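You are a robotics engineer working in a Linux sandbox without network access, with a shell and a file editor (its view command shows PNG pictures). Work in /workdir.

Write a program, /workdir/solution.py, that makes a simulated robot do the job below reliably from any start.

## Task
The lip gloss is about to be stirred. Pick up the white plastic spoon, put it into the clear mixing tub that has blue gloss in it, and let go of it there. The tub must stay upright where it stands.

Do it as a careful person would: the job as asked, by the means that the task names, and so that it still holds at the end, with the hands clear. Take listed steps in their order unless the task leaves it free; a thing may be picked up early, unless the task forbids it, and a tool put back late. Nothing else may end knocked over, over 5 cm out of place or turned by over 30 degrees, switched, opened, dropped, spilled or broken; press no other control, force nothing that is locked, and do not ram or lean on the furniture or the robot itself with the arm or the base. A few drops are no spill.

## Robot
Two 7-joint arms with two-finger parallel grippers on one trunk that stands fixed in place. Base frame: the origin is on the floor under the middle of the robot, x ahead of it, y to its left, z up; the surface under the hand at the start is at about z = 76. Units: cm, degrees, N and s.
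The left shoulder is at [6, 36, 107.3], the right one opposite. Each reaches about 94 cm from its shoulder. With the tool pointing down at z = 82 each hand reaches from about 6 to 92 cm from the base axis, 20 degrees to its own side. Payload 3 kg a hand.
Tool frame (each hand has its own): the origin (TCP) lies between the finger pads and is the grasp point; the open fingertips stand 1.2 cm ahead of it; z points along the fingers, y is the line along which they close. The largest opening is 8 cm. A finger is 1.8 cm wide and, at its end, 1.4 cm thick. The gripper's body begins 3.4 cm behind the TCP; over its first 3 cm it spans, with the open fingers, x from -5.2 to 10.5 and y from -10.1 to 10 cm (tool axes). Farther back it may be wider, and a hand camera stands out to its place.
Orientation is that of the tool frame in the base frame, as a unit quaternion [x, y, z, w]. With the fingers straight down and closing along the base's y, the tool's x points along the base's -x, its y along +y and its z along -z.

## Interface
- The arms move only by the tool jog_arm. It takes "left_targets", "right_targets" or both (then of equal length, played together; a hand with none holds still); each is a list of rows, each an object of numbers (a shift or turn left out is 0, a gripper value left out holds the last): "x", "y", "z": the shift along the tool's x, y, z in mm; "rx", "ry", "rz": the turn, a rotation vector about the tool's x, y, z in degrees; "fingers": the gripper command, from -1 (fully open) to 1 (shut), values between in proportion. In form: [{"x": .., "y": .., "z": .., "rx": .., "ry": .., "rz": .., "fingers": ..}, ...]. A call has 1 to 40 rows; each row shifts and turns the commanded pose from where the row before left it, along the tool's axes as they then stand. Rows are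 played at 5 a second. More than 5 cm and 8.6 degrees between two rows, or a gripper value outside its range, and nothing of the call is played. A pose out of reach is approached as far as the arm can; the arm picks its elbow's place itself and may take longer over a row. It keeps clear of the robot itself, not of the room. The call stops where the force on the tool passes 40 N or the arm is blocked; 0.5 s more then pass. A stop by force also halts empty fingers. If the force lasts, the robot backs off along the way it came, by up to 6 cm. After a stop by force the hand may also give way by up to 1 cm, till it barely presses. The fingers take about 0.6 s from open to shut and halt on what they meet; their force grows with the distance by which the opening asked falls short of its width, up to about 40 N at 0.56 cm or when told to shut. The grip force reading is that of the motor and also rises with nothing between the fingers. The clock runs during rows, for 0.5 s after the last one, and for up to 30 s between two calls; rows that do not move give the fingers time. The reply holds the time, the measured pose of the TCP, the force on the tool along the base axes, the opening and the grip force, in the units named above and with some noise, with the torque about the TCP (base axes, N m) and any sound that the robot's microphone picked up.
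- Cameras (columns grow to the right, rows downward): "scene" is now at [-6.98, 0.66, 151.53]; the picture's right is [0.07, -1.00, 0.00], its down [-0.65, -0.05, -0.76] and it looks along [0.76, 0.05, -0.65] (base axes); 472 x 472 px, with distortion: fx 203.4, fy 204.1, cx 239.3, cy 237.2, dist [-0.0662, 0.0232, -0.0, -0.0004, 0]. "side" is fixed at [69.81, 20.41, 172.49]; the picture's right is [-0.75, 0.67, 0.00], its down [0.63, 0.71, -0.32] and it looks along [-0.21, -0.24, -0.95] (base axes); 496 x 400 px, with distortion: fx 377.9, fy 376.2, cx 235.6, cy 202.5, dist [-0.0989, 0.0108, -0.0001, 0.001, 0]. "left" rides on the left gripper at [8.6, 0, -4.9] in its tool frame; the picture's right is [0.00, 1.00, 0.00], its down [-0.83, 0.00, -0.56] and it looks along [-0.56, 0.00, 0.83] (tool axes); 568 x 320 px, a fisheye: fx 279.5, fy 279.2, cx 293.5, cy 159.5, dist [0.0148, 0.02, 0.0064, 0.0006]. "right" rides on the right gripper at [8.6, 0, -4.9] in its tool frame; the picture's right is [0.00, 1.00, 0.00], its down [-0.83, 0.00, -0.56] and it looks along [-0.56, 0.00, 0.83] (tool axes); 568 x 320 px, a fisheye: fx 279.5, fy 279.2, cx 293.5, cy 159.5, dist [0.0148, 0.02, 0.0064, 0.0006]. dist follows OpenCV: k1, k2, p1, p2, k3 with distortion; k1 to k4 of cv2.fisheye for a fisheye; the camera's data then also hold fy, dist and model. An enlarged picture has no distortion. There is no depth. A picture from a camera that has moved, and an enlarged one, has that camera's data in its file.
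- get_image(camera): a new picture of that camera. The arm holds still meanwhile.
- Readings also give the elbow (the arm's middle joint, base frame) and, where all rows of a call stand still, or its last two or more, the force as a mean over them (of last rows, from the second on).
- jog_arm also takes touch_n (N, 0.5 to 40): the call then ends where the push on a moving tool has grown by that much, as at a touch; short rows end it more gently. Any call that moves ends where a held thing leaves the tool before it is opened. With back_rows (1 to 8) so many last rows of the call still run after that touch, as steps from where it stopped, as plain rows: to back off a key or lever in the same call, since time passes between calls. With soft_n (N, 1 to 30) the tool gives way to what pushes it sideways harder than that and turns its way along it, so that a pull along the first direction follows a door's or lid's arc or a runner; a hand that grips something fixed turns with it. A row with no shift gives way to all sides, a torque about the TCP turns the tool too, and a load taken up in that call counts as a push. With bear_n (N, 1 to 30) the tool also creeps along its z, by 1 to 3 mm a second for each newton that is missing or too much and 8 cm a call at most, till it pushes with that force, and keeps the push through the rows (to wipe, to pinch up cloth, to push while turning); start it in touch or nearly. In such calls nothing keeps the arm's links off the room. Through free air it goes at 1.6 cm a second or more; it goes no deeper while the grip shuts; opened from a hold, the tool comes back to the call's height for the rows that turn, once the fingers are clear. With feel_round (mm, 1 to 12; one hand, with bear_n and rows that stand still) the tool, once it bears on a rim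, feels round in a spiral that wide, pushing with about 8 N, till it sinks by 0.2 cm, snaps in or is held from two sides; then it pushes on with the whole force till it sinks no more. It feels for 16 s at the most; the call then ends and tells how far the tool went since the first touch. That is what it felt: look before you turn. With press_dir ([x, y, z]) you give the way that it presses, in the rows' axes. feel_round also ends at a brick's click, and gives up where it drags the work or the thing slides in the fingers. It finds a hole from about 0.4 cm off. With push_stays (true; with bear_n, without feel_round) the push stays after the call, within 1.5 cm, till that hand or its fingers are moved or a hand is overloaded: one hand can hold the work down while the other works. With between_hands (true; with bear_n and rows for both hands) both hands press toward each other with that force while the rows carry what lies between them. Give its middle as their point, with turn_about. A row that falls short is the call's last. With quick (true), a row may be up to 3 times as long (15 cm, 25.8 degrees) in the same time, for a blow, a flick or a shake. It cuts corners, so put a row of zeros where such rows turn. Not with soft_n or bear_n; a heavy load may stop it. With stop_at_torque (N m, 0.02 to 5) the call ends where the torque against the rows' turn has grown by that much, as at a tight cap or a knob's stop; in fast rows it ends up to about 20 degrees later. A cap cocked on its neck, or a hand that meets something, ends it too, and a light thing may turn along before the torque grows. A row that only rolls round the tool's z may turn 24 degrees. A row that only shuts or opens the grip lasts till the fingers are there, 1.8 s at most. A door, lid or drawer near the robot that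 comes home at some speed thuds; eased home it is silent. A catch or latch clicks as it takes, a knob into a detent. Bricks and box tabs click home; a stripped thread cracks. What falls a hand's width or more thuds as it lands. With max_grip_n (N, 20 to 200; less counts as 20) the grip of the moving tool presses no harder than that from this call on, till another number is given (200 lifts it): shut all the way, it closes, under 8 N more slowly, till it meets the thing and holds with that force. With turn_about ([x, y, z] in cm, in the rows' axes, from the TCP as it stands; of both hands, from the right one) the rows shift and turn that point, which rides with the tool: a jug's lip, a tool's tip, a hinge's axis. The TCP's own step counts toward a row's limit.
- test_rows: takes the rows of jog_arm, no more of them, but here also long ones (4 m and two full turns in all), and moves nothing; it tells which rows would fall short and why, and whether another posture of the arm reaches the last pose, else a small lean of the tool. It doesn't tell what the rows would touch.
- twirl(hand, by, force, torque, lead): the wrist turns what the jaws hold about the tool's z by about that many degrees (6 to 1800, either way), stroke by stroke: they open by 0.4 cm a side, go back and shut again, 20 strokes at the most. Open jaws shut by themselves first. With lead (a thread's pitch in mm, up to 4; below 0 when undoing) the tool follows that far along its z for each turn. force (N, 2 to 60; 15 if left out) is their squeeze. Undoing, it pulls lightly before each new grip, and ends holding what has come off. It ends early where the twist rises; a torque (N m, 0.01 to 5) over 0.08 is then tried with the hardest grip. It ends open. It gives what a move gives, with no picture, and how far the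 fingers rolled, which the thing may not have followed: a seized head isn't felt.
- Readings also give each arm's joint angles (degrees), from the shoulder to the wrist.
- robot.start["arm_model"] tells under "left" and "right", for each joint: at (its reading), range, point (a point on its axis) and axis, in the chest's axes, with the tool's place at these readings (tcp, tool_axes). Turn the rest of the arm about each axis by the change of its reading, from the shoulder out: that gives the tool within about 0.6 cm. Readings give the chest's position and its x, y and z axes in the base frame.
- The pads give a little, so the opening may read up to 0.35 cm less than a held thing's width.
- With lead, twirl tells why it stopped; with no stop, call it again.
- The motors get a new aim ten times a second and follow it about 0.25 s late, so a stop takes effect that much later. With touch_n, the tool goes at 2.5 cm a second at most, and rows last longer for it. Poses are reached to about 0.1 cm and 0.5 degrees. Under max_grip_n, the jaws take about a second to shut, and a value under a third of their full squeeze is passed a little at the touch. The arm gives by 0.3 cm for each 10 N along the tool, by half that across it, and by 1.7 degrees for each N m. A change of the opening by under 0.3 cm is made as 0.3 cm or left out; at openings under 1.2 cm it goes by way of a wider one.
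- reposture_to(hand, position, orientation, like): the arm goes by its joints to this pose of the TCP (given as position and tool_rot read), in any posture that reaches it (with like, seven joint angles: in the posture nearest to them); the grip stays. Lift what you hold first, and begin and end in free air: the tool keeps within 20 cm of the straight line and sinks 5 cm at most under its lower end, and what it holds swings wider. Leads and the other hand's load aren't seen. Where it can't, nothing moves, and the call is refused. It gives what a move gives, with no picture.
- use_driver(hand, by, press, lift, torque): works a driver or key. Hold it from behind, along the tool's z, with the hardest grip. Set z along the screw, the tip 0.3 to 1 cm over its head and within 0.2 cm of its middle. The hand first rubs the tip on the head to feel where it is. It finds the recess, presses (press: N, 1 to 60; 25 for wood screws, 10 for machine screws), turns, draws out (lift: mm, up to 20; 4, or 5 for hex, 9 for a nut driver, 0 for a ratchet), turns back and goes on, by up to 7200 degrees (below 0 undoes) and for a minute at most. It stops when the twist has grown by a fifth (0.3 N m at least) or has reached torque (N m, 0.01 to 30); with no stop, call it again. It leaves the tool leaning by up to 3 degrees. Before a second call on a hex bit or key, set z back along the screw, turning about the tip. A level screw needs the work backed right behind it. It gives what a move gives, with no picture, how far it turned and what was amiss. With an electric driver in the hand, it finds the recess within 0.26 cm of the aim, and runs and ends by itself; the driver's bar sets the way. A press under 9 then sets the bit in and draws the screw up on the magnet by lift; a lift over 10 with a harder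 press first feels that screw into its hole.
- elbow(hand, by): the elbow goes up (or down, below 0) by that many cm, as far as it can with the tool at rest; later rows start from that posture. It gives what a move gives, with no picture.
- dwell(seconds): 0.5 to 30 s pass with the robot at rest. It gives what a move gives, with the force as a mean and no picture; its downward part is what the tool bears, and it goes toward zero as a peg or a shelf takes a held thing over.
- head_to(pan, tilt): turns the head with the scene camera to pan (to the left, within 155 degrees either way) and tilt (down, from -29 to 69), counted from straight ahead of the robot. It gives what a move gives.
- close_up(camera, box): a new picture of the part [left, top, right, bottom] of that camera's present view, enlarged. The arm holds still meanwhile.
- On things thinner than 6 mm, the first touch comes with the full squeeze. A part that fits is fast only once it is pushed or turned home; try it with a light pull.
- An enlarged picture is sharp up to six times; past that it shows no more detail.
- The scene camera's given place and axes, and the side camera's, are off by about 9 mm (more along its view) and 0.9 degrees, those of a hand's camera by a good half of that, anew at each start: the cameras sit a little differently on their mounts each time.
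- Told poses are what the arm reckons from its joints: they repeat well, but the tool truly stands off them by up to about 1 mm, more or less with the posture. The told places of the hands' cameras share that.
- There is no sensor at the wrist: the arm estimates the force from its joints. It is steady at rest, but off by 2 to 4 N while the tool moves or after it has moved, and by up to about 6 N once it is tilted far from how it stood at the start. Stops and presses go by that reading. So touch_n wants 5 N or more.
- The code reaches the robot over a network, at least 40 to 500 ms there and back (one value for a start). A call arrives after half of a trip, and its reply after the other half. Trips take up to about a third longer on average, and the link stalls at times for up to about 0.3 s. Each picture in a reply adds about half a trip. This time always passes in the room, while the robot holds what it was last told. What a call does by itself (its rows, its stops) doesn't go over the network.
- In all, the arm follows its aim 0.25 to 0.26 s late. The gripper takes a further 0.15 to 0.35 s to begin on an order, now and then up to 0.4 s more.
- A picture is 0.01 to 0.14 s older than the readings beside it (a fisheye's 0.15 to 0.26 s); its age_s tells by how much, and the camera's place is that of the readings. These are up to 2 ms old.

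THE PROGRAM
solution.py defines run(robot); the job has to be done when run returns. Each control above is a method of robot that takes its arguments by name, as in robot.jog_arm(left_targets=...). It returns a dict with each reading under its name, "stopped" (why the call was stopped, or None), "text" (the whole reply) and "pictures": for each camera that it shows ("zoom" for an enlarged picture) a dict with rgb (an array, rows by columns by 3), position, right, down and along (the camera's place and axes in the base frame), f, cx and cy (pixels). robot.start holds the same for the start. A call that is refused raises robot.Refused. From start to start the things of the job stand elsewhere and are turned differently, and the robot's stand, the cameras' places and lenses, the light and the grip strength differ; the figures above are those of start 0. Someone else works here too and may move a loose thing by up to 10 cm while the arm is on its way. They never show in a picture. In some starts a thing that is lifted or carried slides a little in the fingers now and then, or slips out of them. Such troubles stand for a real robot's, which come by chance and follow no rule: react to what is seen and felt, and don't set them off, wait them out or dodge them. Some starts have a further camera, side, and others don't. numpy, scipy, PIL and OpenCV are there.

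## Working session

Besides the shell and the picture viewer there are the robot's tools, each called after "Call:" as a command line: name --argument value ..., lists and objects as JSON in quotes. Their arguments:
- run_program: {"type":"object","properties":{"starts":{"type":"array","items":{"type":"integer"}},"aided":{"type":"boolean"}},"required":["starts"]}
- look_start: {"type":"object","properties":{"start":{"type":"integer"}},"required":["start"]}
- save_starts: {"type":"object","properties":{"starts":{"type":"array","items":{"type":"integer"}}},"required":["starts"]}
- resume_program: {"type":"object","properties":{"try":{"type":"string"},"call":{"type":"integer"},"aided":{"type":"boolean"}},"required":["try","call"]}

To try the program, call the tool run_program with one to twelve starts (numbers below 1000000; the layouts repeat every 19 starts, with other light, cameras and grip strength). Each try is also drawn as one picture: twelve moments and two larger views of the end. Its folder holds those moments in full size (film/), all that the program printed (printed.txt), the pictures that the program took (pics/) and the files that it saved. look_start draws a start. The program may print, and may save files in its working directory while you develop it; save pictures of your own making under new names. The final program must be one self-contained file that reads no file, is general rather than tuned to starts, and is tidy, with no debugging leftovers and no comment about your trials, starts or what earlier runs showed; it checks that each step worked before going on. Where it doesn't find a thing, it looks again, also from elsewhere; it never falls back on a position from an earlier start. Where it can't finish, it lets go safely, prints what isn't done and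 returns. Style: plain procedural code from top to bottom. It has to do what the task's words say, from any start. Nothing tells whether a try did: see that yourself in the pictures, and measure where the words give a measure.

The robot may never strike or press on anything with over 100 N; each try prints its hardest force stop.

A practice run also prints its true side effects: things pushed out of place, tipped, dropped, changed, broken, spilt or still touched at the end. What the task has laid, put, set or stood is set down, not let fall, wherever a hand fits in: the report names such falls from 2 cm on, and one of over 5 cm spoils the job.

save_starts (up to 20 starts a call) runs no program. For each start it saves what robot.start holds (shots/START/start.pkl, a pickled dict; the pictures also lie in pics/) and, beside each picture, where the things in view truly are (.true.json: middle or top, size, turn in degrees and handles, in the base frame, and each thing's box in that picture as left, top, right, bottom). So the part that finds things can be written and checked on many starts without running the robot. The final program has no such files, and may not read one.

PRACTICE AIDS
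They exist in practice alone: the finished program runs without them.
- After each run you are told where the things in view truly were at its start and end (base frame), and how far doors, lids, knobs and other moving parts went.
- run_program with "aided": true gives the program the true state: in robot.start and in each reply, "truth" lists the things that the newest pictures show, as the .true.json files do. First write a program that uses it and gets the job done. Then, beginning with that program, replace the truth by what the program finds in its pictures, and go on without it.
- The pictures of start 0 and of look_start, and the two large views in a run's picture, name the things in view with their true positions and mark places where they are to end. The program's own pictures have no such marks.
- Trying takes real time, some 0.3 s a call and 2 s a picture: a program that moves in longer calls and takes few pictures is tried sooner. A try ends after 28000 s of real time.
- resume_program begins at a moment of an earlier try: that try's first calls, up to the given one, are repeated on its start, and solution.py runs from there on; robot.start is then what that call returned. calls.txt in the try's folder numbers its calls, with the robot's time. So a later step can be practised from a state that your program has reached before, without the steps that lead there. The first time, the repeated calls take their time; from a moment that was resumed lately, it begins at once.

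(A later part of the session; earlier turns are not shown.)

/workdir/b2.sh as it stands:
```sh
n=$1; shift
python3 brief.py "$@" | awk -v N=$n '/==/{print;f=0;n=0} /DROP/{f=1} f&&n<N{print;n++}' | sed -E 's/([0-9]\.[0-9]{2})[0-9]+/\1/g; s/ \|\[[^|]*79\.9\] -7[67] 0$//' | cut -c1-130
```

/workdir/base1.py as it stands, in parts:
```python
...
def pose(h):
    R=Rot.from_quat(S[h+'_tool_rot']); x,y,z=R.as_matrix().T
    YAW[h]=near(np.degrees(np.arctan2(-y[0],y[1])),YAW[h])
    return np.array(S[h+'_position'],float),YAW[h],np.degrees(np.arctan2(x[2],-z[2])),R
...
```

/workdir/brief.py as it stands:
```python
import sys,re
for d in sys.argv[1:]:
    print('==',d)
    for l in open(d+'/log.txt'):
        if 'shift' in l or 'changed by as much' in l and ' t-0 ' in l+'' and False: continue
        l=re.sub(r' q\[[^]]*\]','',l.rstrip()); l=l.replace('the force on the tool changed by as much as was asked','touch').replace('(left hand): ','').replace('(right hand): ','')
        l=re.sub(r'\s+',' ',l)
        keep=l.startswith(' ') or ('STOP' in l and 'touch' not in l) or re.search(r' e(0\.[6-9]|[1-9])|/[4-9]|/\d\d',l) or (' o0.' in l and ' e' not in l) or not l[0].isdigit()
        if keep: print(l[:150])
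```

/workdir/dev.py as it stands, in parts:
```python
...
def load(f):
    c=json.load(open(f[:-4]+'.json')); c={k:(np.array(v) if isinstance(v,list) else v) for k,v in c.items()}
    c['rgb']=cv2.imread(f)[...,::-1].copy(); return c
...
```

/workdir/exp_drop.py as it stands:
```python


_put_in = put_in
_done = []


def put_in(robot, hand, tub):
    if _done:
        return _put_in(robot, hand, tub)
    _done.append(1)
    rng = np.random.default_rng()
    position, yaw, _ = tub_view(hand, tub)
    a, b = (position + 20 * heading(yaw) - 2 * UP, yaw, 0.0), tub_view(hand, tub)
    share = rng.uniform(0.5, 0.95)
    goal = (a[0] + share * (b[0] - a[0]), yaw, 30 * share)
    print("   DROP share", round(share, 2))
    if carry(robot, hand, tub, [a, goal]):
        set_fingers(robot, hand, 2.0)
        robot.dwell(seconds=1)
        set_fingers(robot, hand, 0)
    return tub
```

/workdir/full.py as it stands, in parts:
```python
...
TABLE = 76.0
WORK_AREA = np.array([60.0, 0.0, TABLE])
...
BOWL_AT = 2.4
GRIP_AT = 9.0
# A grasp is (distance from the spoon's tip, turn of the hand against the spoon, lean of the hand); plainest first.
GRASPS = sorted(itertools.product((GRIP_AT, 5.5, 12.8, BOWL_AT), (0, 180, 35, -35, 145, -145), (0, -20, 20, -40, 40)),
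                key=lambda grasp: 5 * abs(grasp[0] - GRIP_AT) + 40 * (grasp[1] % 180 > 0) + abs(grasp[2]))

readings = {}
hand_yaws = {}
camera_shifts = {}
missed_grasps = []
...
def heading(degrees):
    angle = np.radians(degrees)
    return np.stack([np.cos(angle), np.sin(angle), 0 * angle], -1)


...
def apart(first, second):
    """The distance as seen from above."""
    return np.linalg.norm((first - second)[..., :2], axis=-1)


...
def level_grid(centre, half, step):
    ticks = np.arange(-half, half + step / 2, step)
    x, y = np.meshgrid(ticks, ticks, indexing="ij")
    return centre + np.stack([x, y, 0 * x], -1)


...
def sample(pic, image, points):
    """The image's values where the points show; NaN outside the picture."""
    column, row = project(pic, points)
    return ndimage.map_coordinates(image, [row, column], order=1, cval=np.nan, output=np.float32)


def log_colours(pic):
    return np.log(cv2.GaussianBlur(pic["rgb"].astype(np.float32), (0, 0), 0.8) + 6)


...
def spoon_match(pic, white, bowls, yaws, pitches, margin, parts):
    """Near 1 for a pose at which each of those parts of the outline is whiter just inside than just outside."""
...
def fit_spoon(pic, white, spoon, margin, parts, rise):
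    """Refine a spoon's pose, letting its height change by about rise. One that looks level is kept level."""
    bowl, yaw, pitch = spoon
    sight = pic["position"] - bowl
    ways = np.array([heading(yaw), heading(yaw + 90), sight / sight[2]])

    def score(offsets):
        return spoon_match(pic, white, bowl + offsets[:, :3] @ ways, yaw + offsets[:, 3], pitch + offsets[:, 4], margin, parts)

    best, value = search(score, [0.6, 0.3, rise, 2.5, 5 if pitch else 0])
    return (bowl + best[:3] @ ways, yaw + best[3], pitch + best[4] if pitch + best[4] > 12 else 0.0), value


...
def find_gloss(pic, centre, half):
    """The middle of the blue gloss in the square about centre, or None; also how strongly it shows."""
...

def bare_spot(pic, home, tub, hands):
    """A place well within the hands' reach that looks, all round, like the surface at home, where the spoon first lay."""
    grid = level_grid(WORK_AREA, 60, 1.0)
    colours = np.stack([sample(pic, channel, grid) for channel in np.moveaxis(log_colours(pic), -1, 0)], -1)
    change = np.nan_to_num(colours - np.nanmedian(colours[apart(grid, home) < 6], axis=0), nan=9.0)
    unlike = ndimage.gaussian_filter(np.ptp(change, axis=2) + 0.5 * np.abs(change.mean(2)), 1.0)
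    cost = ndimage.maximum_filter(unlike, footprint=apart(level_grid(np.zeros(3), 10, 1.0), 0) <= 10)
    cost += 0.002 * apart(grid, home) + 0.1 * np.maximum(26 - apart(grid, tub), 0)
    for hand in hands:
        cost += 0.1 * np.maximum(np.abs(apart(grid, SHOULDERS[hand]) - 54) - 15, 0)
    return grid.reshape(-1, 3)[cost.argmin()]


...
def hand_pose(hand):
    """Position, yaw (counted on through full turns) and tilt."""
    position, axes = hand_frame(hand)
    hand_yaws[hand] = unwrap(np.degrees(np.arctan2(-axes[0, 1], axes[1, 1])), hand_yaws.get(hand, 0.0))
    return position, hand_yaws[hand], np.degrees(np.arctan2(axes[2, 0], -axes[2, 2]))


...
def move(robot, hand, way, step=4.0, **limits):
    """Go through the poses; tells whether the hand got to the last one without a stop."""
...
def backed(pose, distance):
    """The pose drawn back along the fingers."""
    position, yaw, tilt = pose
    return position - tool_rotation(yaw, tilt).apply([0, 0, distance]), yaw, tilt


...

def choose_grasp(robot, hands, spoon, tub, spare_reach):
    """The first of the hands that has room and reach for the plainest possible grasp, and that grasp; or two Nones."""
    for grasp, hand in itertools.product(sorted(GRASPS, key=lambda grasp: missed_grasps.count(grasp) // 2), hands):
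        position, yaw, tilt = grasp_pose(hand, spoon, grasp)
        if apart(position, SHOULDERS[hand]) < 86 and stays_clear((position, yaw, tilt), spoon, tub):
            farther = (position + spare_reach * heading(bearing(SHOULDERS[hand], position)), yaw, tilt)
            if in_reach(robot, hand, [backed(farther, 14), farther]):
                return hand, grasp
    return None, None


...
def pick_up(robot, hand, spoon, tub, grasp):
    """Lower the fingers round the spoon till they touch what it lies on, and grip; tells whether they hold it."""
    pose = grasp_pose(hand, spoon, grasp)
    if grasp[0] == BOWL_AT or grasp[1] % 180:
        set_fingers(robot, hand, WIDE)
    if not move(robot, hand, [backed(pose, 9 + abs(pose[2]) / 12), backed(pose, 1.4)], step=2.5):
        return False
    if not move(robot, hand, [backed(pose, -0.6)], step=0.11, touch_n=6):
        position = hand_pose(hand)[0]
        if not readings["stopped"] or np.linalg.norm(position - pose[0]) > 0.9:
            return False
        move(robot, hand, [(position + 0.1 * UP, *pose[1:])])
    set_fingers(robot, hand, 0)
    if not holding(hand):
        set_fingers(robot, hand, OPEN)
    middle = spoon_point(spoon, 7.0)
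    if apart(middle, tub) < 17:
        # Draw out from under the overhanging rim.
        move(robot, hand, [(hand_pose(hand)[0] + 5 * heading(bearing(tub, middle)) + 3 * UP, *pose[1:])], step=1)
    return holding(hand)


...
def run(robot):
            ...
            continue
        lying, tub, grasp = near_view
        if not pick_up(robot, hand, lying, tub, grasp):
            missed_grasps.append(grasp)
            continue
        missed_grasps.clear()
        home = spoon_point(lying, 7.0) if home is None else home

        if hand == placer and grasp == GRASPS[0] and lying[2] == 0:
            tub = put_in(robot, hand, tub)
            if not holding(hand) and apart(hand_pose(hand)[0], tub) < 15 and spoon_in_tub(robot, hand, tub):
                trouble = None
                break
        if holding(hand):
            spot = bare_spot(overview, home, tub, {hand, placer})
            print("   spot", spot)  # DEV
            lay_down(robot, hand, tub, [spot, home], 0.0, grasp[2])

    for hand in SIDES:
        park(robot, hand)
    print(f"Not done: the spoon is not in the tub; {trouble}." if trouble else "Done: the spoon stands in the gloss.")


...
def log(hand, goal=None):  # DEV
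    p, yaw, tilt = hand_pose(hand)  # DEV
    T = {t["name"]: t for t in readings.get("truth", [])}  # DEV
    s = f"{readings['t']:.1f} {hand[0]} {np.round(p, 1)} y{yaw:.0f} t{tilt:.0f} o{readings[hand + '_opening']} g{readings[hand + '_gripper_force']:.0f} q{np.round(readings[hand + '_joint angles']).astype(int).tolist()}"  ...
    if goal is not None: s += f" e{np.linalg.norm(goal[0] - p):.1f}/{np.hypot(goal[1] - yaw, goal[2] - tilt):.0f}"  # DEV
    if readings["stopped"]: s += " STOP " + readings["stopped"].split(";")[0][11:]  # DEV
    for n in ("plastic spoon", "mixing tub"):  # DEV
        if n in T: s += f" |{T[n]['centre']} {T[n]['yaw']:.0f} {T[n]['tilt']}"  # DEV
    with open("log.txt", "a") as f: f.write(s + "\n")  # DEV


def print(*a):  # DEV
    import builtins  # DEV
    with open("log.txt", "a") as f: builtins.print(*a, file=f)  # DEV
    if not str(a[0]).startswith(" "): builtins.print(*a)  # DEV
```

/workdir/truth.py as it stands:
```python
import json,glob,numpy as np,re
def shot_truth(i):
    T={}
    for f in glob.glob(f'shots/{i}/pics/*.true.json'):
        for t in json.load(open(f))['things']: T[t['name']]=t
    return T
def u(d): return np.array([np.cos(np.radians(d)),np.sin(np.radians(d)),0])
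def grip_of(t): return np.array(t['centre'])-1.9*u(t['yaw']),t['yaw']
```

Call:
run_program --starts '[10,11,13,21,22,24,26]' --aided true

```text
start 10: the program ran to its end; ended at 243 s after 155 calls; force stops 0; side effects: none; picture: runs/012_start10/film.png
truly, at the start (base frame, cm): plastic spoon middle [63.6, -9.1, 76.2], turned -118.0 degrees; mixing tub middle [81.0, 10.0, 79.9], turned -76.0 degrees; kitchen scale tare button middle [72.4, 45.5, 77.9], slid to -0.0 (shut 0.0, open 0.2)
truly, at the end (base frame, cm): plastic spoon middle [83.6, 9.0, 80.5], turned 161.0 degrees; mixing tub middle [81.0, 10.0, 79.9], turned -76.0 degrees
truly, parts that move: kitchen scale tare button slides from 0 (shut) to 2 (open) mm: -0 at the start, -0 to -0 on the way, -0 at the end; blue pouch zip turns from 0 (shut) to 70 (open) degrees: -0 at the start, -0 to -0 on the way, -0 at the end; red pouch zip turns from 0 (shut) to 70 (open) degrees: -0 at the start, -0 to -0 on the way, -0 at the end; purple pouch zip turns from 0 (shut) to 70 (open) degrees: -0 at the start, -0 to -0 on the way, -0 at the end
Done: the spoon stands in the gloss.

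start 11: the program ran to its end; ended at 392 s after 212 calls; force stops 0; side effects: none; picture: runs/012_start11/film.png
truly, at the start (base frame, cm): plastic spoon middle [38.4, -5.9, 76.2], turned -74.0 degrees; mixing tub middle [71.0, 10.0, 79.9], turned -76.0 degrees; pigment pouch middle [66.1, -33.1, 76.3], turned -86.0 degrees; red pouch zip middle [70.2, -32.8, 76.3], turned to -0.0 degrees (shut 0.0, open 70.0); pigment pouch middle [68.9, -4.0, 76.8], turned -42.0 degrees; pigment pouch middle [65.8, -43.8, 76.3], turned -93.0 degrees; blue pouch zip middle [71.7, -0.9, 76.8], turned to -0.0 degrees (shut 0.0, open 70.0); purple pouch zip middle [70.0, -44.0, 76.3], turned to -0.0 degrees (shut 0.0, open 70.0); filler lever middle [88.9, -45.1, 97.9], turned to -0.0 degrees (shut 0.0, open 50.0); kitchen scale tare button middle [62.4, 45.5, 77.9], slid to -0.0 (shut 0.0, open 0.2); foil pouch middle [84.5, -5.7, 77.6], turned -12.0 degrees
truly, at the end (base frame, cm): plastic spoon middle [73.8, 8.8, 80.5], turned 158.0 degrees; mixing tub middle [71.0, 10.0, 79.9], turned -76.0 degrees; kitchen scale tare button middle [62.4, 45.5, 77.9], slid to -0.0 (shut 0.0, open 0.2); pigment pouch middle [65.8, -43.8, 76.3], turned -93.0 degrees
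truly, parts that move: red pouch zip turns from 0 (shut) to 70 (open) degrees: -0 at the start, -0 to -0 on the way, -0 at the end; blue pouch zip turns from 0 (shut) to 70 (open) degrees: -0 at the start, -0 to -0 on the way, -0 at the end; purple pouch zip turns from 0 (shut) to 70 (open) degrees: -0 at the start, -0 to -0 on the way, -0 at the end; filler lever turns from 0 (shut) to 50 (open) degrees: -0 at the start, -0 to -0 on the way, -0 at the end; kitchen scale tare button slides from 0 (shut) to 2 (open) mm: -0 at the start, -0 to -0 on the way, -0 at the end
Done: the spoon stands in the gloss.

start 13: the program ran to its end; ended at 163 s after 95 calls; force stops 0; side effects: none; picture: runs/012_start13/film.png
truly, at the start (base frame, cm): plastic spoon middle [39.7, -11.8, 76.2], turned 121.0 degrees; mixing tub middle [71.0, 10.0, 79.9], turned -76.0 degrees; kitchen scale tare button middle [62.4, 45.5, 77.9], slid to -0.0 (shut 0.0, open 0.2); pigment pouch middle [66.1, -33.1, 76.3], turned -86.0 degrees; red pouch zip middle [70.2, -32.8, 76.3], turned to -0.0 degrees (shut 0.0, open 70.0); pigment pouch middle [68.9, -4.0, 76.8], turned -42.0 degrees; blue pouch zip middle [71.7, -0.9, 76.8], turned to -0.0 degrees (shut 0.0, open 70.0); work towel middle [77.8, 5.0, 76.3], its own corners [[58.8, 35.1, 76.3], [58.8, -24.9, 76.3], [96.9, -25.0, 76.3], [96.8, 35.0, 76.3]], 100% lying open; pigment pouch middle [65.8, -43.8, 76.3], turned -93.0 degrees; purple pouch zip middle [70.0, -44.0, 76.3], turned to -0.0 degrees (shut 0.0, open 70.0); kitchen scale middle [71.0, 51.0, 76.9], turned -90.0 degrees; filler lever middle [88.9, -45.1, 97.9], turned to -0.0 degrees (shut 0.0, open 50.0)
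truly, at the end (base frame, cm): plastic spoon middle [73.7, 9.2, 80.5], turned 159.0 degrees; mixing tub middle [71.0, 10.0, 79.9], turned -76.0 degrees; kitchen scale tare button middle [62.4, 45.5, 77.9], slid to -0.0 (shut 0.0, open 0.2); pigment pouch middle [65.8, -43.8, 76.3], turned -93.0 degrees
truly, parts that move: kitchen scale tare button slides from 0 (shut) to 2 (open) mm: -0 at the start, -0 to -0 on the way, -0 at the end; red pouch zip turns from 0 (shut) to 70 (open) degrees: -0 at the start, -0 to -0 on the way, -0 at the end; blue pouch zip turns from 0 (shut) to 70 (open) degrees: -0 at the start, -0 to -0 on the way, -0 at the end; purple pouch zip turns from 0 (shut) to 70 (open) degrees: -0 at the start, -0 to -0 on the way, -0 at the end; filler lever turns from 0 (shut) to 50 (open) degrees: -0 at the start, -0 to -0 on the way, -0 at the end
Done: the spoon stands in the gloss.

start 21: the program ran to its end; ended at 152 s after 95 calls; force stops 0; side effects: none; picture: runs/012_start21/film.png
truly, at the start (base frame, cm): plastic spoon middle [50.5, -18.9, 76.2], turned -41.0 degrees; mixing tub middle [81.0, 20.0, 79.9], turned -76.0 degrees; filler lever middle [98.9, -35.1, 97.9], turned to -0.0 degrees (shut 0.0, open 50.0); pigment pouch middle [75.8, -33.8, 76.3], turned -93.0 degrees; pigment pouch middle [76.1, -23.1, 76.3], turned -86.0 degrees; pigment pouch middle [78.9, 6.0, 76.8], turned -42.0 degrees; purple pouch zip middle [80.0, -34.0, 76.3], turned to -0.0 degrees (shut 0.0, open 70.0); red pouch zip middle [80.2, -22.8, 76.3], turned to -0.0 degrees (shut 0.0, open 70.0); blue pouch zip middle [81.7, 9.1, 76.8], turned to -0.0 degrees (shut 0.0, open 70.0); alcohol spray trigger middle [71.9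, -68.5, 94.0], turned to -0.0 degrees (shut 0.0, open 20.0)
truly, at the end (base frame, cm): plastic spoon middle [83.4, 19.4, 80.4], turned 168.0 degrees; mixing tub middle [81.0, 20.0, 79.9], turned -76.0 degrees
truly, parts that move: filler lever turns from 0 (shut) to 50 (open) degrees: -0 at the start, -0 to -0 on the way, -0 at the end; purple pouch zip turns from 0 (shut) to 70 (open) degrees: -0 at the start, -0 to -0 on the way, -0 at the end; red pouch zip turns from 0 (shut) to 70 (open) degrees: -0 at the start, -0 to -0 on the way, -0 at the end; blue pouch zip turns from 0 (shut) to 70 (open) degrees: -0 at the start, -0 to -0 on the way, -0 at the end; alcohol spray trigger turns from 0 (shut) to 20 (open) degrees: -0 at the start, -0 to -0 on the way, -0 at the end; kitchen scale tare button slides from 0 (shut) to 2 (open) mm: -0 at the start, -0 to -0 on the way, -0 at the end
Done: the spoon stands in the gloss.

start 22: the program ran to its end; ended at 156 s after 95 calls; force stops 1, the hardest at 40 N; side effects: none; picture: runs/012_start22/film.png
truly, at the start (base frame, cm): plastic spoon middle [51.2, 4.1, 76.2], turned -71.0 degrees; mixing tub middle [81.0, 15.0, 79.9], turned -76.0 degrees; pigment pouch middle [76.1, -28.1, 76.3], turned -86.0 degrees; pigment pouch middle [78.9, 1.1, 76.8], turned -42.0 degrees
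truly, at the end (base frame, cm): plastic spoon middle [83.0, 14.3, 80.3], turned 165.0 degrees; mixing tub middle [81.0, 15.0, 79.9], turned -76.0 degrees
truly, parts that move: blue pouch zip turns from 0 (shut) to 70 (open) degrees: -0 at the start, -0 to -0 on the way, -0 at the end; red pouch zip turns from 0 (shut) to 70 (open) degrees: -0 at the start, -0 to -0 on the way, -0 at the end; kitchen scale tare button slides from 0 (shut) to 2 (open) mm: -0 at the start, -0 to -0 on the way, -0 at the end
Done: the spoon stands in the gloss.

start 24: the program ran to its end; ended at 349 s after 217 calls; force stops 0; side effects: none; picture: runs/012_start24/film.png
truly, at the start (base frame, cm): plastic spoon middle [58.5, -32.3, 76.2], turned -76.0 degrees; mixing tub middle [86.0, 10.0, 79.9], turned -76.0 degrees; pigment pouch middle [81.1, -33.1, 76.3], turned -86.0 degrees; pigment pouch middle [80.8, -43.8, 76.3], turned -93.0 degrees; red pouch zip middle [85.2, -32.8, 76.3], turned to -0.0 degrees (shut 0.0, open 70.0); purple pouch zip middle [85.0, -44.0, 76.3], turned to -0.0 degrees (shut 0.0, open 70.0)
truly, at the end (base frame, cm): plastic spoon middle [85.9, 8.5, 80.2], turned 161.0 degrees; mixing tub middle [84.3, 8.9, 79.9], turned -68.0 degrees
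truly, parts that move: red pouch zip turns from 0 (shut) to 70 (open) degrees: -0 at the start, -0 to -0 on the way, -0 at the end; purple pouch zip turns from 0 (shut) to 70 (open) degrees: -0 at the start, -0 to -0 on the way, -0 at the end; blue pouch zip turns from 0 (shut) to 70 (open) degrees: -0 at the start, -0 to -0 on the way, -0 at the end; kitchen scale tare button slides from 0 (shut) to 2 (open) mm: -0 at the start, -0 to -0 on the way, -0 at the end
Done: the spoon stands in the gloss.

start 26: the program ran to its end; ended at 184 s after 94 calls; force stops 0; side effects: none; picture: runs/012_start26/film.png
truly, at the start (base frame, cm): plastic spoon middle [42.3, -20.2, 76.2], turned 113.0 degrees; mixing tub middle [76.0, 15.0, 79.9], turned -76.0 degrees; pigment pouch middle [71.1, -28.1, 76.3], turned -86.0 degrees; pigment pouch middle [70.8, -38.8, 76.3], turned -93.0 degrees; red pouch zip middle [75.2, -27.8, 76.3], turned to -0.0 degrees (shut 0.0, open 70.0); purple pouch zip middle [75.0, -39.0, 76.3], turned to -0.0 degrees (shut 0.0, open 70.0); pigment pouch middle [73.9, 1.0, 76.8], turned -42.0 degrees; blue pouch zip middle [76.7, 4.1, 76.8], turned to -0.0 degrees (shut 0.0, open 70.0); kitchen scale tare button middle [67.4, 50.5, 77.9], slid to -0.0 (shut 0.0, open 0.2)
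truly, at the end (base frame, cm): plastic spoon middle [78.4, 14.1, 80.4], turned 163.0 degrees; mixing tub middle [76.0, 15.0, 79.9], turned -76.0 degrees
truly, parts that move: red pouch zip turns from 0 (shut) to 70 (open) degrees: -0 at the start, -0 to -0 on the way, -0 at the end; purple pouch zip turns from 0 (shut) to 70 (open) degrees: -0 at the start, -0 to -0 on the way, -0 at the end; blue pouch zip turns from 0 (shut) to 70 (open) degrees: -0 at the start, -0 to -0 on the way, -0 at the end; kitchen scale tare button slides from 0 (shut) to 2 (open) mm: -0 at the start, -0 to -0 on the way, -0 at the end; filler lever turns from 0 (shut) to 50 (open) degrees: -0 at the start, -0 to -0 on the way, -0 at the end
Done: the spoon stands in the gloss.
```

```bash
cd /workdir; sh b2.sh 70 runs/012_start{22,24,11,10} | grep -v -e "in tub" -e survey | awk '/hover/{h=$0;next} /grasp/{g=h" "$0;next} {if(g)print g; g=""; print}' | cut -c1-135; grep -B3 -A3 "STOP" runs/012_start22/log.txt | grep -B3 -A3 -v -e "changed by" -e "^--" | grep -B2 -A2 "STOP" | grep -v "changed by" | grep -B2 -A2 STOP | cut -c1-230
```

```text
== runs/012_start22
 DROP share 0.52
31.7 l [59.1 21.2 91.1] y-195 t0 o0.0 g32 e10.2/15 STOP row 20 the held thing left the tool |[59.1, 19.8, 76.3] 174 4
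41.6 l [ 38. 42. 112.] y0 t-0 o0.0 g32 |[59.1, 19.8, 76.2] 174 4
 hover mid [58.93 19.89 76.17] yaw 174.2 pitch 0 0.9  grasp (9.0, 180, 0) gloss [79.74 15.12 77.4 ]
83.1 l [60.8 19.7 77.2] y-6 t0 o3.19 g0 e0.5/0 STOP row 16 the force on the tool passed its limit at 40 N (the readings are from a
85.7 l [60.8 19.7 77.4] y-6 t0 o0.73 g43 |[59.1, 19.8, 76.3] 175 4
 spot [53. 7. 76.]
95.1 l [53. 7. 77.3] y0 t0 o0.73 g43 e0.8/0 STOP row 16 touch |[51.3, 7.0, 76.2] -180 5
 hover mid [51.37 6.82 76.22] yaw 180.0 pitch 0 0.74  grasp (9.0, 0, 0) gloss None
129.1 l [53.3 6.8 77.3] y-180 t0 o0.73 g43 |[51.3, 6.8, 76.3] -179 6
 gloss [80.72 14.86 77.4 ] 0.16
 held [-0.04 0.04 -2.6 ] 0.71
 held [0.22 0.09 3.4 ] 0.72
 stayed 1 38
 stayed 9 73
Done: the spoon stands in the gloss.
== runs/012_start24
 DROP share 0.77
78.2 l [77.5 12.6 92.6] y-198 t23 o0.0 g27 |[74.9, 8.8, 76.4] 126 8
 hover mid [74.78 8.93 75.95] yaw 124.2 pitch 0 0.89  grasp (2.4, 0, 20) gloss [85.65 10.21 77.4 ]
116.1 l [72.2 12.8 77.8] y-230 t20 o4.39 g0 e1.0/0 STOP row 15 touch |[74.9, 8.8, 76.4] 126 8
119.4 l [72. 12.7 78.2] y-229 t21 o0.23 g38 |[74.9, 8.6, 77.4] 130 67 |[85.9, 9.9, 79.9] -75 0
123.8 l [67. 12.3 80.6] y-229 t19 o3.22 g0 e0.7/1 |[74.9, 8.5, 76.4] 129 9 |[85.9, 9.9, 79.9] -75 0
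 hover mid [74.83 8.59 75.96] yaw 127.9 pitch 0 0.9  grasp (2.4, 0, 20) gloss [85.57 10.24 77.4 ]
160.9 l [72. 12.3 77.7] y-230 t20 o4.45 g0 e0.9/0 STOP row 14 touch |[74.9, 8.5, 76.4] 129 8 |[85.9, 9.9, 79.9] -75 0
163.8 l [72. 12.2 78.2] y-230 t21 o0.21 g38 |[74.0, 7.7, 76.6] 123 35 |[85.5, 9.8, 79.9] -73 0
168.7 l [67. 11.7 80.7] y-230 t20 o3.2 g0 e1.1/0 |[74.3, 7.8, 76.4] 130 8 |[85.5, 9.8, 79.9] -73 0
 hover mid [74.01 8.08 76.79] yaw 129.0 pitch 0 0.9  grasp (2.4, 180, -20) gloss [85.23 9.98 77.4 ]
202.3 l [71.3 11.5 78.2] y-51 t-20 o0.18 g38 |[73.4, 6.9, 76.7] 123 38 |[85.0, 9.5, 79.9] -70 0
206.4 l [66.3 10.7 80.6] y-51 t-20 o3.17 g0 e0.6/0 |[73.5, 6.7, 76.5] 126 11 |[85.0, 9.5, 79.9] -70 0
 hover mid [73.4 6.82 75.91] yaw 124.7 pitch 0 0.88  grasp (2.4, 0, 40) gloss [85.04 9.70 77.4 ]
239.2 l [70.7 10.8 77.8] y-232 t40 o4.39 g1 e1.0/0 STOP row 14 touch |[73.5, 6.7, 76.5] 127 18 |[85.0, 9.5, 79.9] -70 0
241.7 l [70.7 10.9 77.8] y-231 t40 o0.26 g38 |[73.1, 5.2, 76.4] 142 8 |[84.3, 8.9, 79.9] -68 0
 hover mid [72.06 4.41 76.88] yaw 151.3 pitch 0 0.9  grasp (2.4, 180, 0) gloss [84.14 9.05 77.4 ]
278.1 l [67.9 6.7 77.5] y-28 t0 o0.44 g38 |[72.4, 3.5, 77.2] 147 92 |[84.3, 8.9, 79.9] -68 0
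 spot [58. 46. 76.]
290.6 l [58. 45.9 77.4] y0 t-0 o0.44 g38 e0.9/0 STOP row 15 touch |[63.6, 45.2, 77.1] 175 92 |[84.3, 8.9, 79.9] -68 0
 hover mid [63.79 46.08 76.16] yaw 169.1 pitch 0 0.8  grasp (9.0, 0, 0) gloss None
321.9 l [65.7 45.6 77.2] y-191 t0 o0.75 g39 |[63.8, 46.0, 76.3] 169 5 |[84.3, 8.9, 79.9] -68 0
 gloss [84.01 9.12 77.4 ] 0.18
 held [ 0.71 -0.05 9.11] 0.85
 held [ 0.5 -0.02 6.9 ] 0.66
 stayed 14 231
 stayed 38 112
Done: the spoon stands in the gloss.
== runs/012_start11
 DROP share 0.73
44.7 l [61.5 13.4 92.4] y-202 t22 o0.0 g20 |[60.3, 13.7, 80.1] 161 35
 hover mid [60.8 13.59 79.46] yaw 159.6 pitch 35 0.91  grasp (9.0, 0, 0) gloss [70.90 10.15 77.4 ]
88.4 l [61.9 13.2 81.1] y-200 t36 o0.0 g23 |[60.3, 13.9, 80.1] 163 35
 hover mid [60.8 13.89 79.63] yaw 162.4 pitch 36 0.92  grasp (9.0, 0, 0) gloss [70.97 9.95 77.4 ]
131.4 l [62.1 13.5 81.3] y-198 t36 o0.0 g22 |[60.5, 15.6, 80.2] 132 62
 hover mid [59.73 15.13 74.84] yaw 123.2 pitch 0 0.93  grasp (2.4, 180, 0) gloss [70.53 10.44 77.4 ]
168.0 l [57.2 19.1 77.6] y-57 t-0 o4.39 g0 e2.1/0 STOP row 4 touch |[59.7, 15.4, 76.4] 123 8
 hover mid [59.72 15.14 74.85] yaw 123.2 pitch 0 0.93  grasp (2.4, 180, 0) gloss [70.60 10.46 77.4 ]
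195.5 l [57.2 19. 77.6] y-57 t-0 o4.39 g0 e2.1/0 STOP row 4 touch |[59.7, 15.4, 76.4] 123 8
 hover mid [59.83 15.12 74.85] yaw 123.3 pitch 0 0.93  grasp (5.5, 180, -20) gloss None
231.7 l [58.7 16.8 77.8] y-57 t-20 o3.19 g0 e2.1/0 STOP row 4 touch |[59.7, 15.3, 76.4] 123 8
 hover mid [59.85 15.09 74.86] yaw 123.2 pitch 0 0.93  grasp (5.5, 180, -20) gloss None
267.5 l [58.7 16.8 77.8] y-57 t-20 o3.19 g0 e2.1/0 STOP row 3 touch |[59.7, 15.3, 76.4] 123 8
 hover mid [59.56 15.38 75.68] yaw 121.9 pitch 0 0.79  grasp (5.5, 0, 20) gloss [71.12 10.24 77.4 ]
299.6 l [58.6 16.8 77.8] y-230 t20 o3.19 g0 e1.3/0 STOP row 11 touch |[59.7, 15.3, 76.4] 123 8
302.6 l [58.6 16.9 77.8] y-230 t19 o0.82 g29 |[59.7, 15.5, 76.5] 130 13
 spot [43. -4. 76.]
320.0 l [43. -4.1 77.7] y0 t20 o0.82 g29 e1.2/0 STOP row 14 touch |[41.2, -4.2, 76.3] 2 14
 hover mid [41.18 -4.24 75.93] yaw 1.4 pitch 0 0.94  grasp (9.0, 0, 0) gloss None
352.0 l [39.3 -4.3 77.2] y2 t-0 o3.23 g0 e0.7/0 STOP row 15 touch |[41.2, -4.2, 76.2] 1 9
355.0 l [39.3 -4.3 77.3] y1 t0 o0.73 g29 |[41.2, -4.2, 76.3] 1 8
 gloss [71.15 9.82 77.4 ] 0.14
 held [ 0.01 0.07 -2.44] 0.94
 held [-0.1 0.07 -4.59] 0.62
 stayed 1 5
 stayed 0 0
Done: the spoon stands in the gloss.
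== runs/012_start10
 DROP share 0.8
38.8 l [75. 12.4 92.5] y-199 t24 o0.0 g27 |[70.5, 16.0, 76.4] -170 2
 hover mid [70.13 16.05 76.79] yaw 190.0 pitch 0 0.92  grasp (2.4, 180, 0) gloss [80.69 10.26 77.4 ]
 spot [59. -7. 76.]
86.4 l [59.1 -6.9 77.4] y0 t0 o2.26 g38 e0.9/0 STOP row 15 touch |[64.2, -6.9, 76.2] 180 4
 hover mid [62.73 -7.01 74.7 ] yaw 179.0 pitch 0 0.69  grasp (9.0, 0, 0) gloss None
114.1 l [64.7 -7. 77.2] y-181 t0 o3.25 g0 e1.9/0 STOP row 5 touch |[64.2, -7.0, 76.4] 179 6
 hover mid [62.75 -7.01 74.7 ] yaw 179.0 pitch 0 0.68  grasp (9.0, 0, 0) gloss None
142.5 l [64.7 -7. 77.2] y-181 t-0 o3.25 g0 e1.9/0 STOP row 5 touch |[64.2, -7.0, 76.4] 179 6
 hover mid [64.05 -6.95 75.59] yaw 178.0 pitch 0 0.74  grasp (9.0, 180, 0) gloss [79.72 9.99 77.4 ]
170.0 l [65.9 -7. 77.2] y-2 t0 o3.25 g0 e1.0/0 STOP row 14 touch |[64.2, -7.0, 76.4] 179 6
172.6 l [65.9 -7. 77.3] y-2 t-0 o0.68 g38 |[64.2, -7.0, 76.4] 178 6
 spot [54. 37. 76.]
184.6 l [54.1 37. 77.2] y0 t-0 o0.71 g38 e0.7/0 STOP row 16 touch |[52.3, 37.0, 76.3] -180 6
 hover mid [52.34 36.94 76.01] yaw 181.0 pitch 0 0.82  grasp (9.0, 0, 0) gloss None
212.7 l [54.3 37. 77.2] y-179 t0 o3.22 g0 e0.6/0 STOP row 16 touch |[52.3, 37.0, 76.2] -179 4
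215.5 l [54.3 37. 77.3] y-179 t0 o0.74 g38 |[52.3, 36.9, 76.3] -180 5
 gloss [80.78 9.83 77.4 ] 0.15
 held [ 0.09 -0. 1.27] 0.92
 held [-0.08 0.03 -1.11] 0.79
 stayed 20 79
 stayed 19 11
Done: the spoon stands in the gloss.
27.4 l [50.6  6.  77.4] y-71 t-0 o0.73 g43 q[27, 30, 6, 128, -8, 22, -31] |[51.3, 4.2, 76.3] -71 4 |[81.0, 15.0, 79.9] -76 0
   DROP share 0.52
31.7 l [59.1 21.2 91.1] y-195 t0 o0.0 g32 q[-13, 16, 29, 126, -12, 40, -171] e10.2/15 STOP row 20 (left hand): the held thing left the tool |[59.1, 19.8, 76.3] 174 4 |[81.0, 15.0, 79.9] -76 0
32.9 l [59.1 21.1 94.9] y-195 t0 o0.0 g32 q[-15, 11, 31, 126, -8, 45, -174] e0.1/0 |[59.1, 19.8, 76.2] 174 4 |[81.0, 15.0, 79.9] -76 0
39.7 l [ 38.   42.  112.1] y-0 t-0 o0.0 g32 q[-42, -48, 25, 149, 19, 77, -29] e0.1/0 |[59.1, 19.8, 76.2] 174 4 |[81.0, 15.0, 79.9] -76 0
--
   grasp (9.0, 180, 0) gloss [79.74085185 15.12402088 77.4       ]
79.5 l [60.8 19.7 78.8] y-6 t-0 o3.19 g0 q[44, 35, -26, 120, 30, 31, -10] e0.1/0 |[59.1, 19.8, 76.2] 174 4 |[81.0, 15.0, 79.9] -76 0
83.1 l [60.8 19.7 77.2] y-6 t0 o3.19 g0 q[44, 38, -26, 119, 32, 30, -11] e0.5/0 STOP row 16 (left hand): the force on the tool passed its limit at 40 N (the readings are from after the stop) |[59.1, 19.8, 76.2] 174 4 |[81.0, 15.0,
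84.1 l [60.8 19.7 77.4] y-6 t-0 o3.19 g0 q[44, 38, -26, 119, 32, 30, -11] e0.0/0 |[59.1, 19.8, 76.2] 174 4 |[81.0, 15.0, 79.9] -76 0
85.7 l [60.8 19.7 77.4] y-6 t0 o0.73 g43 q[44, 38, -26, 119, 32, 30, -11] |[59.1, 19.8, 76.3] 175 4 |[81.0, 15.0, 79.9] -76 0
```

```bash
cd /workdir; cat dev.py | head -30; cat > t9.py <<'E'
import numpy as np, glob, json, cv2, sys
from full import *
from dev import load
from truth import shot_truth
import builtins
ims=[]
for d in ['012_start24','012_start10','012_start11','009_start15','009_start18','007_start27','007_start25','007_start30']:
    f=sorted(glob.glob(f'runs/{d}/pics/*scene.png'))[1]
    pic=load(f); T=shot_truth(int(d.split('start')[1])%19)
    home=np.array(T['plastic spoon']['centre'])
    grid = level_grid(WORK_AREA, 60, 1.0)
    colours = np.stack([sample(pic, channel, grid) for channel in np.moveaxis(log_colours(pic), -1, 0)], -1)
    change = np.nan_to_num(colours - np.nanmedian(colours[apart(grid, home) < 6], axis=0), nan=9.0)
    a=ndimage.gaussian_filter(np.ptp(change, axis=2),1.0); b=ndimage.gaussian_filter(np.abs(change.mean(2)),1.0)
    u=a+0.5*b
    im=np.zeros(u.shape+(3,),np.uint8); im[...,0]=(u<0.15)*255; im[...,1]=(u<0.22)*255; im[...,2]=(u<0.3)*255
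    rgb=np.nan_to_num(np.exp(colours)-6).clip(0,255).astype(np.uint8)[...,::-1]
    ims.append(cv2.resize(np.vstack([rgb[::-1,::-1][15:100],im[::-1,::-1][15:100]]),None,fx=2,fy=2,interpolation=0))
cv2.imwrite('v/a5.png',np.vstack([np.hstack(ims[:4]),np.hstack(ims[4:])]))
E
python3 t9.py
```

```text
import json,cv2,numpy as np,pickle,glob
from lib0 import proj
def load(f):
    c=json.load(open(f[:-4]+'.json')); c={k:(np.array(v) if isinstance(v,list) else v) for k,v in c.items()}
    c['rgb']=cv2.imread(f)[...,::-1].copy(); return c
def plane(c,o,a,b,ha,hb,ppc):
    i,j=np.meshgrid(np.arange(-ha*ppc,ha*ppc)/ppc,np.arange(-hb*ppc,hb*ppc)/ppc)
    P=np.array(o)+i[...,None]*np.array(a)+j[...,None]*np.array(b)
    uv=proj(c,P.reshape(-1,3)).reshape(*i.shape,2).astype(np.float32)
    im=cv2.remap(c['rgb'],uv[...,0],uv[...,1],cv2.INTER_CUBIC)[...,::-1].copy()
    g=im.copy()
    for k in range(0,im.shape[1],ppc): g[:,k]=(0,255,255) if k==ha*ppc else (0,0,0) if (k//ppc-ha)%5 else (0,0,255)
    for k in range(0,im.shape[0],ppc): g[k]=(0,255,255) if k==hb*ppc else (0,0,0) if (k//ppc-hb)%5 else (0,0,255)
    return cv2.addWeighted(im,.7,g,.3,0)
def u(d): return np.array([np.cos(np.radians(d)),np.sin(np.radians(d)),0])
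```

View /workdir/v/a5.png

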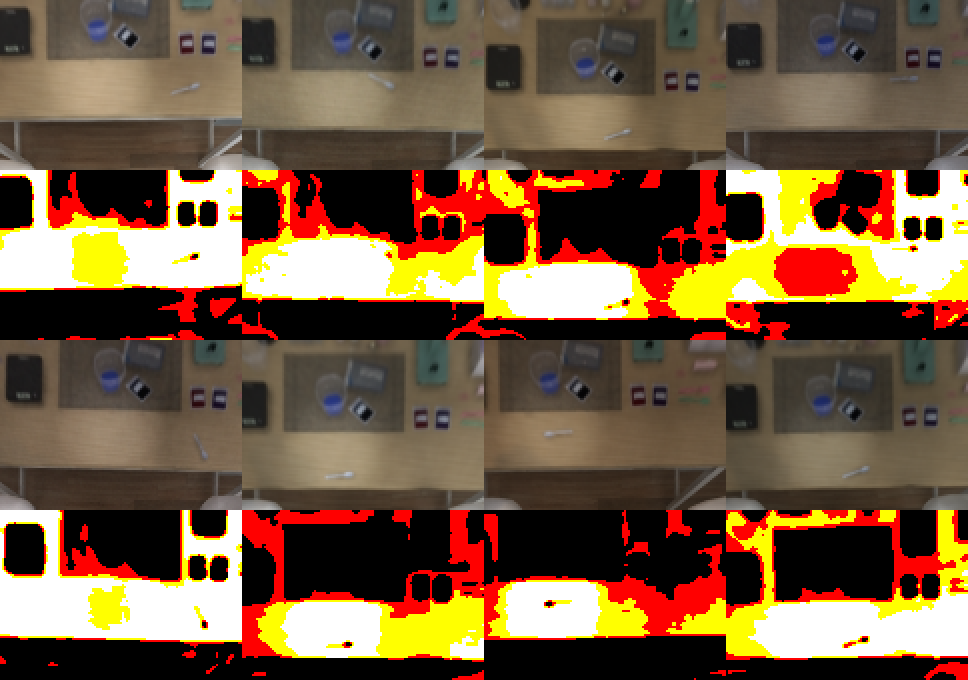

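```bash
cd /workdir; cat > t9.py <<'E'
import numpy as np, glob, json, cv2, sys
from full import *
from dev import load
from truth import shot_truth
import builtins
ims=[]
thr=float(sys.argv[1])
for d in sorted(glob.glob('runs/007*')+glob.glob('runs/009*'))[:21]:
    f=sorted(glob.glob(f'{d}/pics/*scene.png'))[1]
    pic=load(f); T=shot_truth(int(d.split('start')[1])%19)
    home=np.array(T['plastic spoon']['centre']); tub=np.array(T['mixing tub']['centre'])
    grid = level_grid(WORK_AREA, 60, 1.0)
    cols=[np.nan_to_num(sample(pic, channel, grid)) for channel in np.moveaxis(log_colours(pic), -1, 0)]
    edges=np.max([ndimage.gaussian_gradient_magnitude(c,1.0) for c in cols],0)
    patches,_=ndimage.label(edges<thr)
    near=patches[apart(grid,home)<9]
    own=np.bincount(near[near>0]).argmax()
    room=ndimage.distance_transform_edt(patches==own)
    rgb=(np.exp(np.stack(cols,-1))*1.5).clip(0,255).astype(np.uint8)[...,::-1].copy()
    rgb[patches==own,1]=200; rgb[room>10]=255
    ims.append(cv2.resize(rgb[::-1,::-1][20:100],None,fx=1.5,fy=1.5,interpolation=0))
cv2.imwrite(sys.argv[2],np.vstack([np.hstack(ims[i:i+7]) for i in (0,7,14)]))
E
python3 t9.py 0.025 v/a6.png
```

```text
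(no output)
```

View /workdir/v/a6.png

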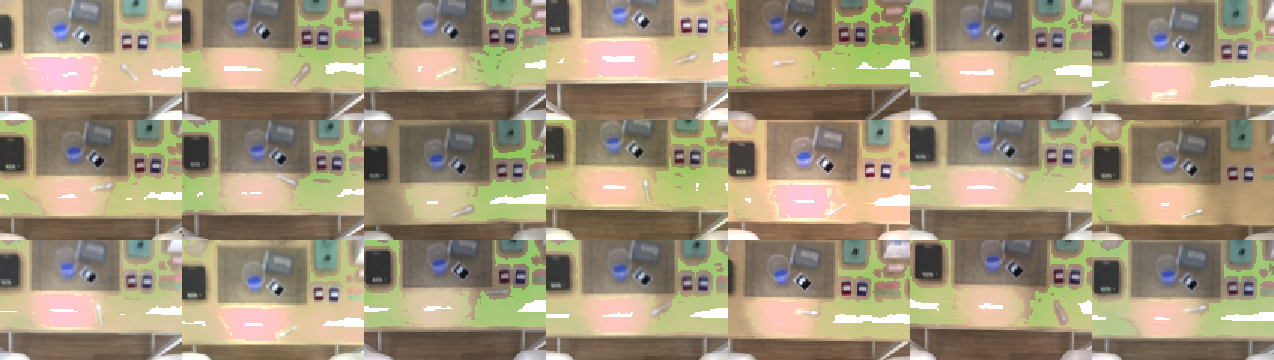

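```bash
cd /workdir; python3 - <<'E'
s=open('full.py').read()
def rep(a,b):
    global s
    assert s.count(a)==1,(a,s.count(a)); s=s.replace(a,b)
rep('''def bare_spot(pic, home, tub, hands):
    """A place well within the hands' reach that looks, all round, like the surface at home, where the spoon first lay."""''','''def bare_spot(pic, start, home, tub, hands):
    """A place near start and well within the hands' reach that looks, all round, like the surface at home."""''')
rep('''    cost = ndimage.maximum_filter(unlike, footprint=apart(level_grid(np.zeros(3), 10, 1.0), 0) <= 10)
    cost += 0.002 * apart(grid, home)''','''    cost = ndimage.maximum_filter(unlike, footprint=apart(level_grid(np.zeros(3), 10, 1.0), 0) <= 10) ** 2
    cost += 0.002 * apart(grid, start)''')
rep("bare_spot(overview, home, tub,","bare_spot(overview, hand_pose(hand)[0], home, tub,")
rep('''    ways = np.array([heading(yaw), heading(yaw + 90), sight / sight[2]])

    def score(offsets):
        return spoon_match(pic, white, bowl + offsets[:, :3] @ ways, yaw + offsets[:, 3], pitch + offsets[:, 4], margin, parts)
''','''    ways = np.array([heading(yaw), heading(yaw + 90), sight / sight[2]])

    def score(offsets):
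        bowls = bowl + offsets[:, :3] @ ways
        sunk = np.maximum(TABLE - 0.3 - bowls[:, 2], 0)
        return spoon_match(pic, white, bowls, yaw + offsets[:, 3], pitch + offsets[:, 4], margin, parts) - sunk
''')
rep('''    if not move(robot, hand, [backed(pose, -0.6)], step=0.11, touch_n=6):
        position = hand_pose(hand)[0]
        if not readings["stopped"] or np.linalg.norm(position - pose[0]) > 0.9:
''','''    if not move(robot, hand, [pose if spoon[2] else backed(pose, -0.6)], step=0.11, touch_n=6):
        position = hand_pose(hand)[0]
        if not readings["stopped"] or np.linalg.norm(position - pose[0]) > 1.2:
''')
rep('''GRASPS = sorted(itertools.product((GRIP_AT, 5.5, 12.8, BOWL_AT), (0, 180, 35, -35, 145, -145), (0, -20, 20, -40, 40)),
                key=lambda grasp: 5 * abs(grasp[0] - GRIP_AT) + 40 * (grasp[1] % 180 > 0) + abs(grasp[2]))
''','''GRASPS = [(from_tip, turn + flip, lean)
          for from_tips, turns, leans in [((GRIP_AT, 5.5), (0,), (0, -20, 20)), ((BOWL_AT, 12.8), (0,), (0,)),
                                          ((5.5, GRIP_AT, 12.8), (0, 35, -35), (0, -20, 20, -40, 40)),
                                          ((BOWL_AT,), (35, -35), (0, -20, 20, -40, 40))]
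          for lean, from_tip, turn, flip in itertools.product(leans, from_tips, turns, (0, 180))]
''')
open('full.py','w').write(s)
E
cat > t9.py <<'E'
import numpy as np, glob, json, cv2, sys
from full import *
from dev import load
from truth import shot_truth
import builtins
for d in sorted(glob.glob('runs/007*')+glob.glob('runs/009*'))[:21]:
    f=sorted(glob.glob(f'{d}/pics/*scene.png'))[1]
    pic=load(f); T=shot_truth(int(d.split('start')[1])%19)
    home=np.array(T['plastic spoon']['centre']); tub=np.array(T['mixing tub']['centre'])
    g,_=find_gloss(pic,WORK_AREA,60); off=(g-tub)*[1,1,0]
    a=bare_spot(pic,home+off,home+off,g,{'left','right'}); b=bare_spot(pic,g-[10,0,0],home+off,g,{'left'})
    builtins.print(d[5:],'off',off[:2].round(1),'rel tub',(a-tub)[:2],(b-tub)[:2],'home',(home-tub)[:2].round())
E
python3 t9.py
```

```text
007_start19 off [ 1.2 -0.5] rel tub [-28. -32.] [-20. -16.] home [-25. -45.]
007_start21 off [-0.4  1. ] rel tub [-24. -29.] [-23. -12.] home [-30. -39.]
007_start22 off [-0.3  1.6] rel tub [-30.  -2.] [-26.   7.] home [-30. -11.]
007_start24 off [1.9 1.5] rel tub [-28. -19.] [-20.  24.] home [-28. -42.]
007_start25 off [1.3 2.2] rel tub [-28. -15.] [-24.  15.] home [-23.  -3.]
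007_start26 off [2.3 2.3] rel tub [-21. -27.] [-24.   2.] home [-34. -35.]
007_start27 off [ 0.  -0.7] rel tub [-23. -14.] [-24.  10.] home [-34.  -3.]
007_start28 off [-0.4  0.9] rel tub [-28.  -1.] [-26.   6.] home [-20. -18.]
007_start29 off [-4.   0.1] rel tub [-29. -12.] [-30.   0.] home [-17. -19.]
007_start30 off [-0.3  1.8] rel tub [-28.   2.] [-26.   6.] home [-33. -16.]
007_start31 off [0.7 0.2] rel tub [-26.  -9.] [-25.   4.] home [-29. -22.]
007_start32 off [ 1.8 -0.5] rel tub [-21. -13.] [-24.   3.] home [-31. -22.]
009_start10 off [1.  0.2] rel tub [-25. -13.] [-24.  -7.] home [-17. -19.]
009_start11 off [-0.9 -0.6] rel tub [-27.  -1.] [-27.  -1.] home [-33. -16.]
009_start12 off [-3.   0.1] rel tub [-31.  -9.] [-29.   1.] home [-29. -22.]
009_start13 off [-1.3  1.8] rel tub [-22. -14.] [-27.  -2.] home [-31. -22.]
009_start15 off [-0.4  0.2] rel tub [-30. -26.] [-21. -16.] home [-16. -39.]
009_start16 off [0.7 0.7] rel tub [-26. -10.] [-25.  -4.] home [-22. -26.]
009_start17 off [-1.6 -0.4] rel tub [-30. -33.] [-28.   1.] home [-22. -17.]
009_start18 off [1.9 0.2] rel tub [-30. -21.] [-22. -11.] home [-30. -45.]
009_start9 off [-2.5 -0.5] rel tub [-30.  -3.] [-28.   5.] home [-20. -18.]
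```

```bash
cd /workdir; python3 - <<'E'
s=open('full.py').read()
def rep(a,b):
    global s
    assert s.count(a)==1,(a,s.count(a)); s=s.replace(a,b)
a=s.index("# A grasp is"); b=s.index("\nreadings = {}")
s=s[:a]+'''# A grasp is (distance from the spoon's tip, turn of the hand against the spoon, lean of the hand).
GRASPS = list(itertools.product((GRIP_AT, 5.5, 12.8, BOWL_AT), (0, 180, 35, -35, 145, -145), (0, -20, 20, -40, 40)))
PLAIN_GRASP = (GRIP_AT, 0, 0)
'''+s[b:]
rep("grasp == GRASPS[0]","grasp == PLAIN_GRASP")
rep('''def choose_grasp(''','''def awkwardness(grasp):
    """Low for an upright grasp square to the middle of the handle; high for one that keeps missing."""
    from_tip, turn, lean = grasp
    slant = 40 * (turn % 180 > 0) + abs(lean) * (4 if from_tip == BOWL_AT else 1)
    return 6 * abs(from_tip - GRIP_AT) + slant + 100 * (missed_grasps.count(grasp) // 2)


def choose_grasp(''')
rep("sorted(GRASPS, key=lambda grasp: missed_grasps.count(grasp) // 2)","sorted(GRASPS, key=awkwardness)")
rep('''    if readings["stopped"]: s += " STOP "''','''    if readings["stopped"]: s += f" F{readings[hand + '_force'][2]:.0f} STOP "''')
open('full.py','w').write(s)
E
sed -i 's/rng.uniform(0.5, 0.95)/rng.uniform(0.6, 1.25)/' exp_drop.py
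cat full.py exp_drop.py > solution.py; python3 -c "import solution"; grep -m3 -i "touch\|changed" runs/012_start22/calls.txt | cut -c1-600; ls runs/012_start22
```

```text
calls.txt
film
film.png
log.txt
pics
printed.txt
solution.py
```

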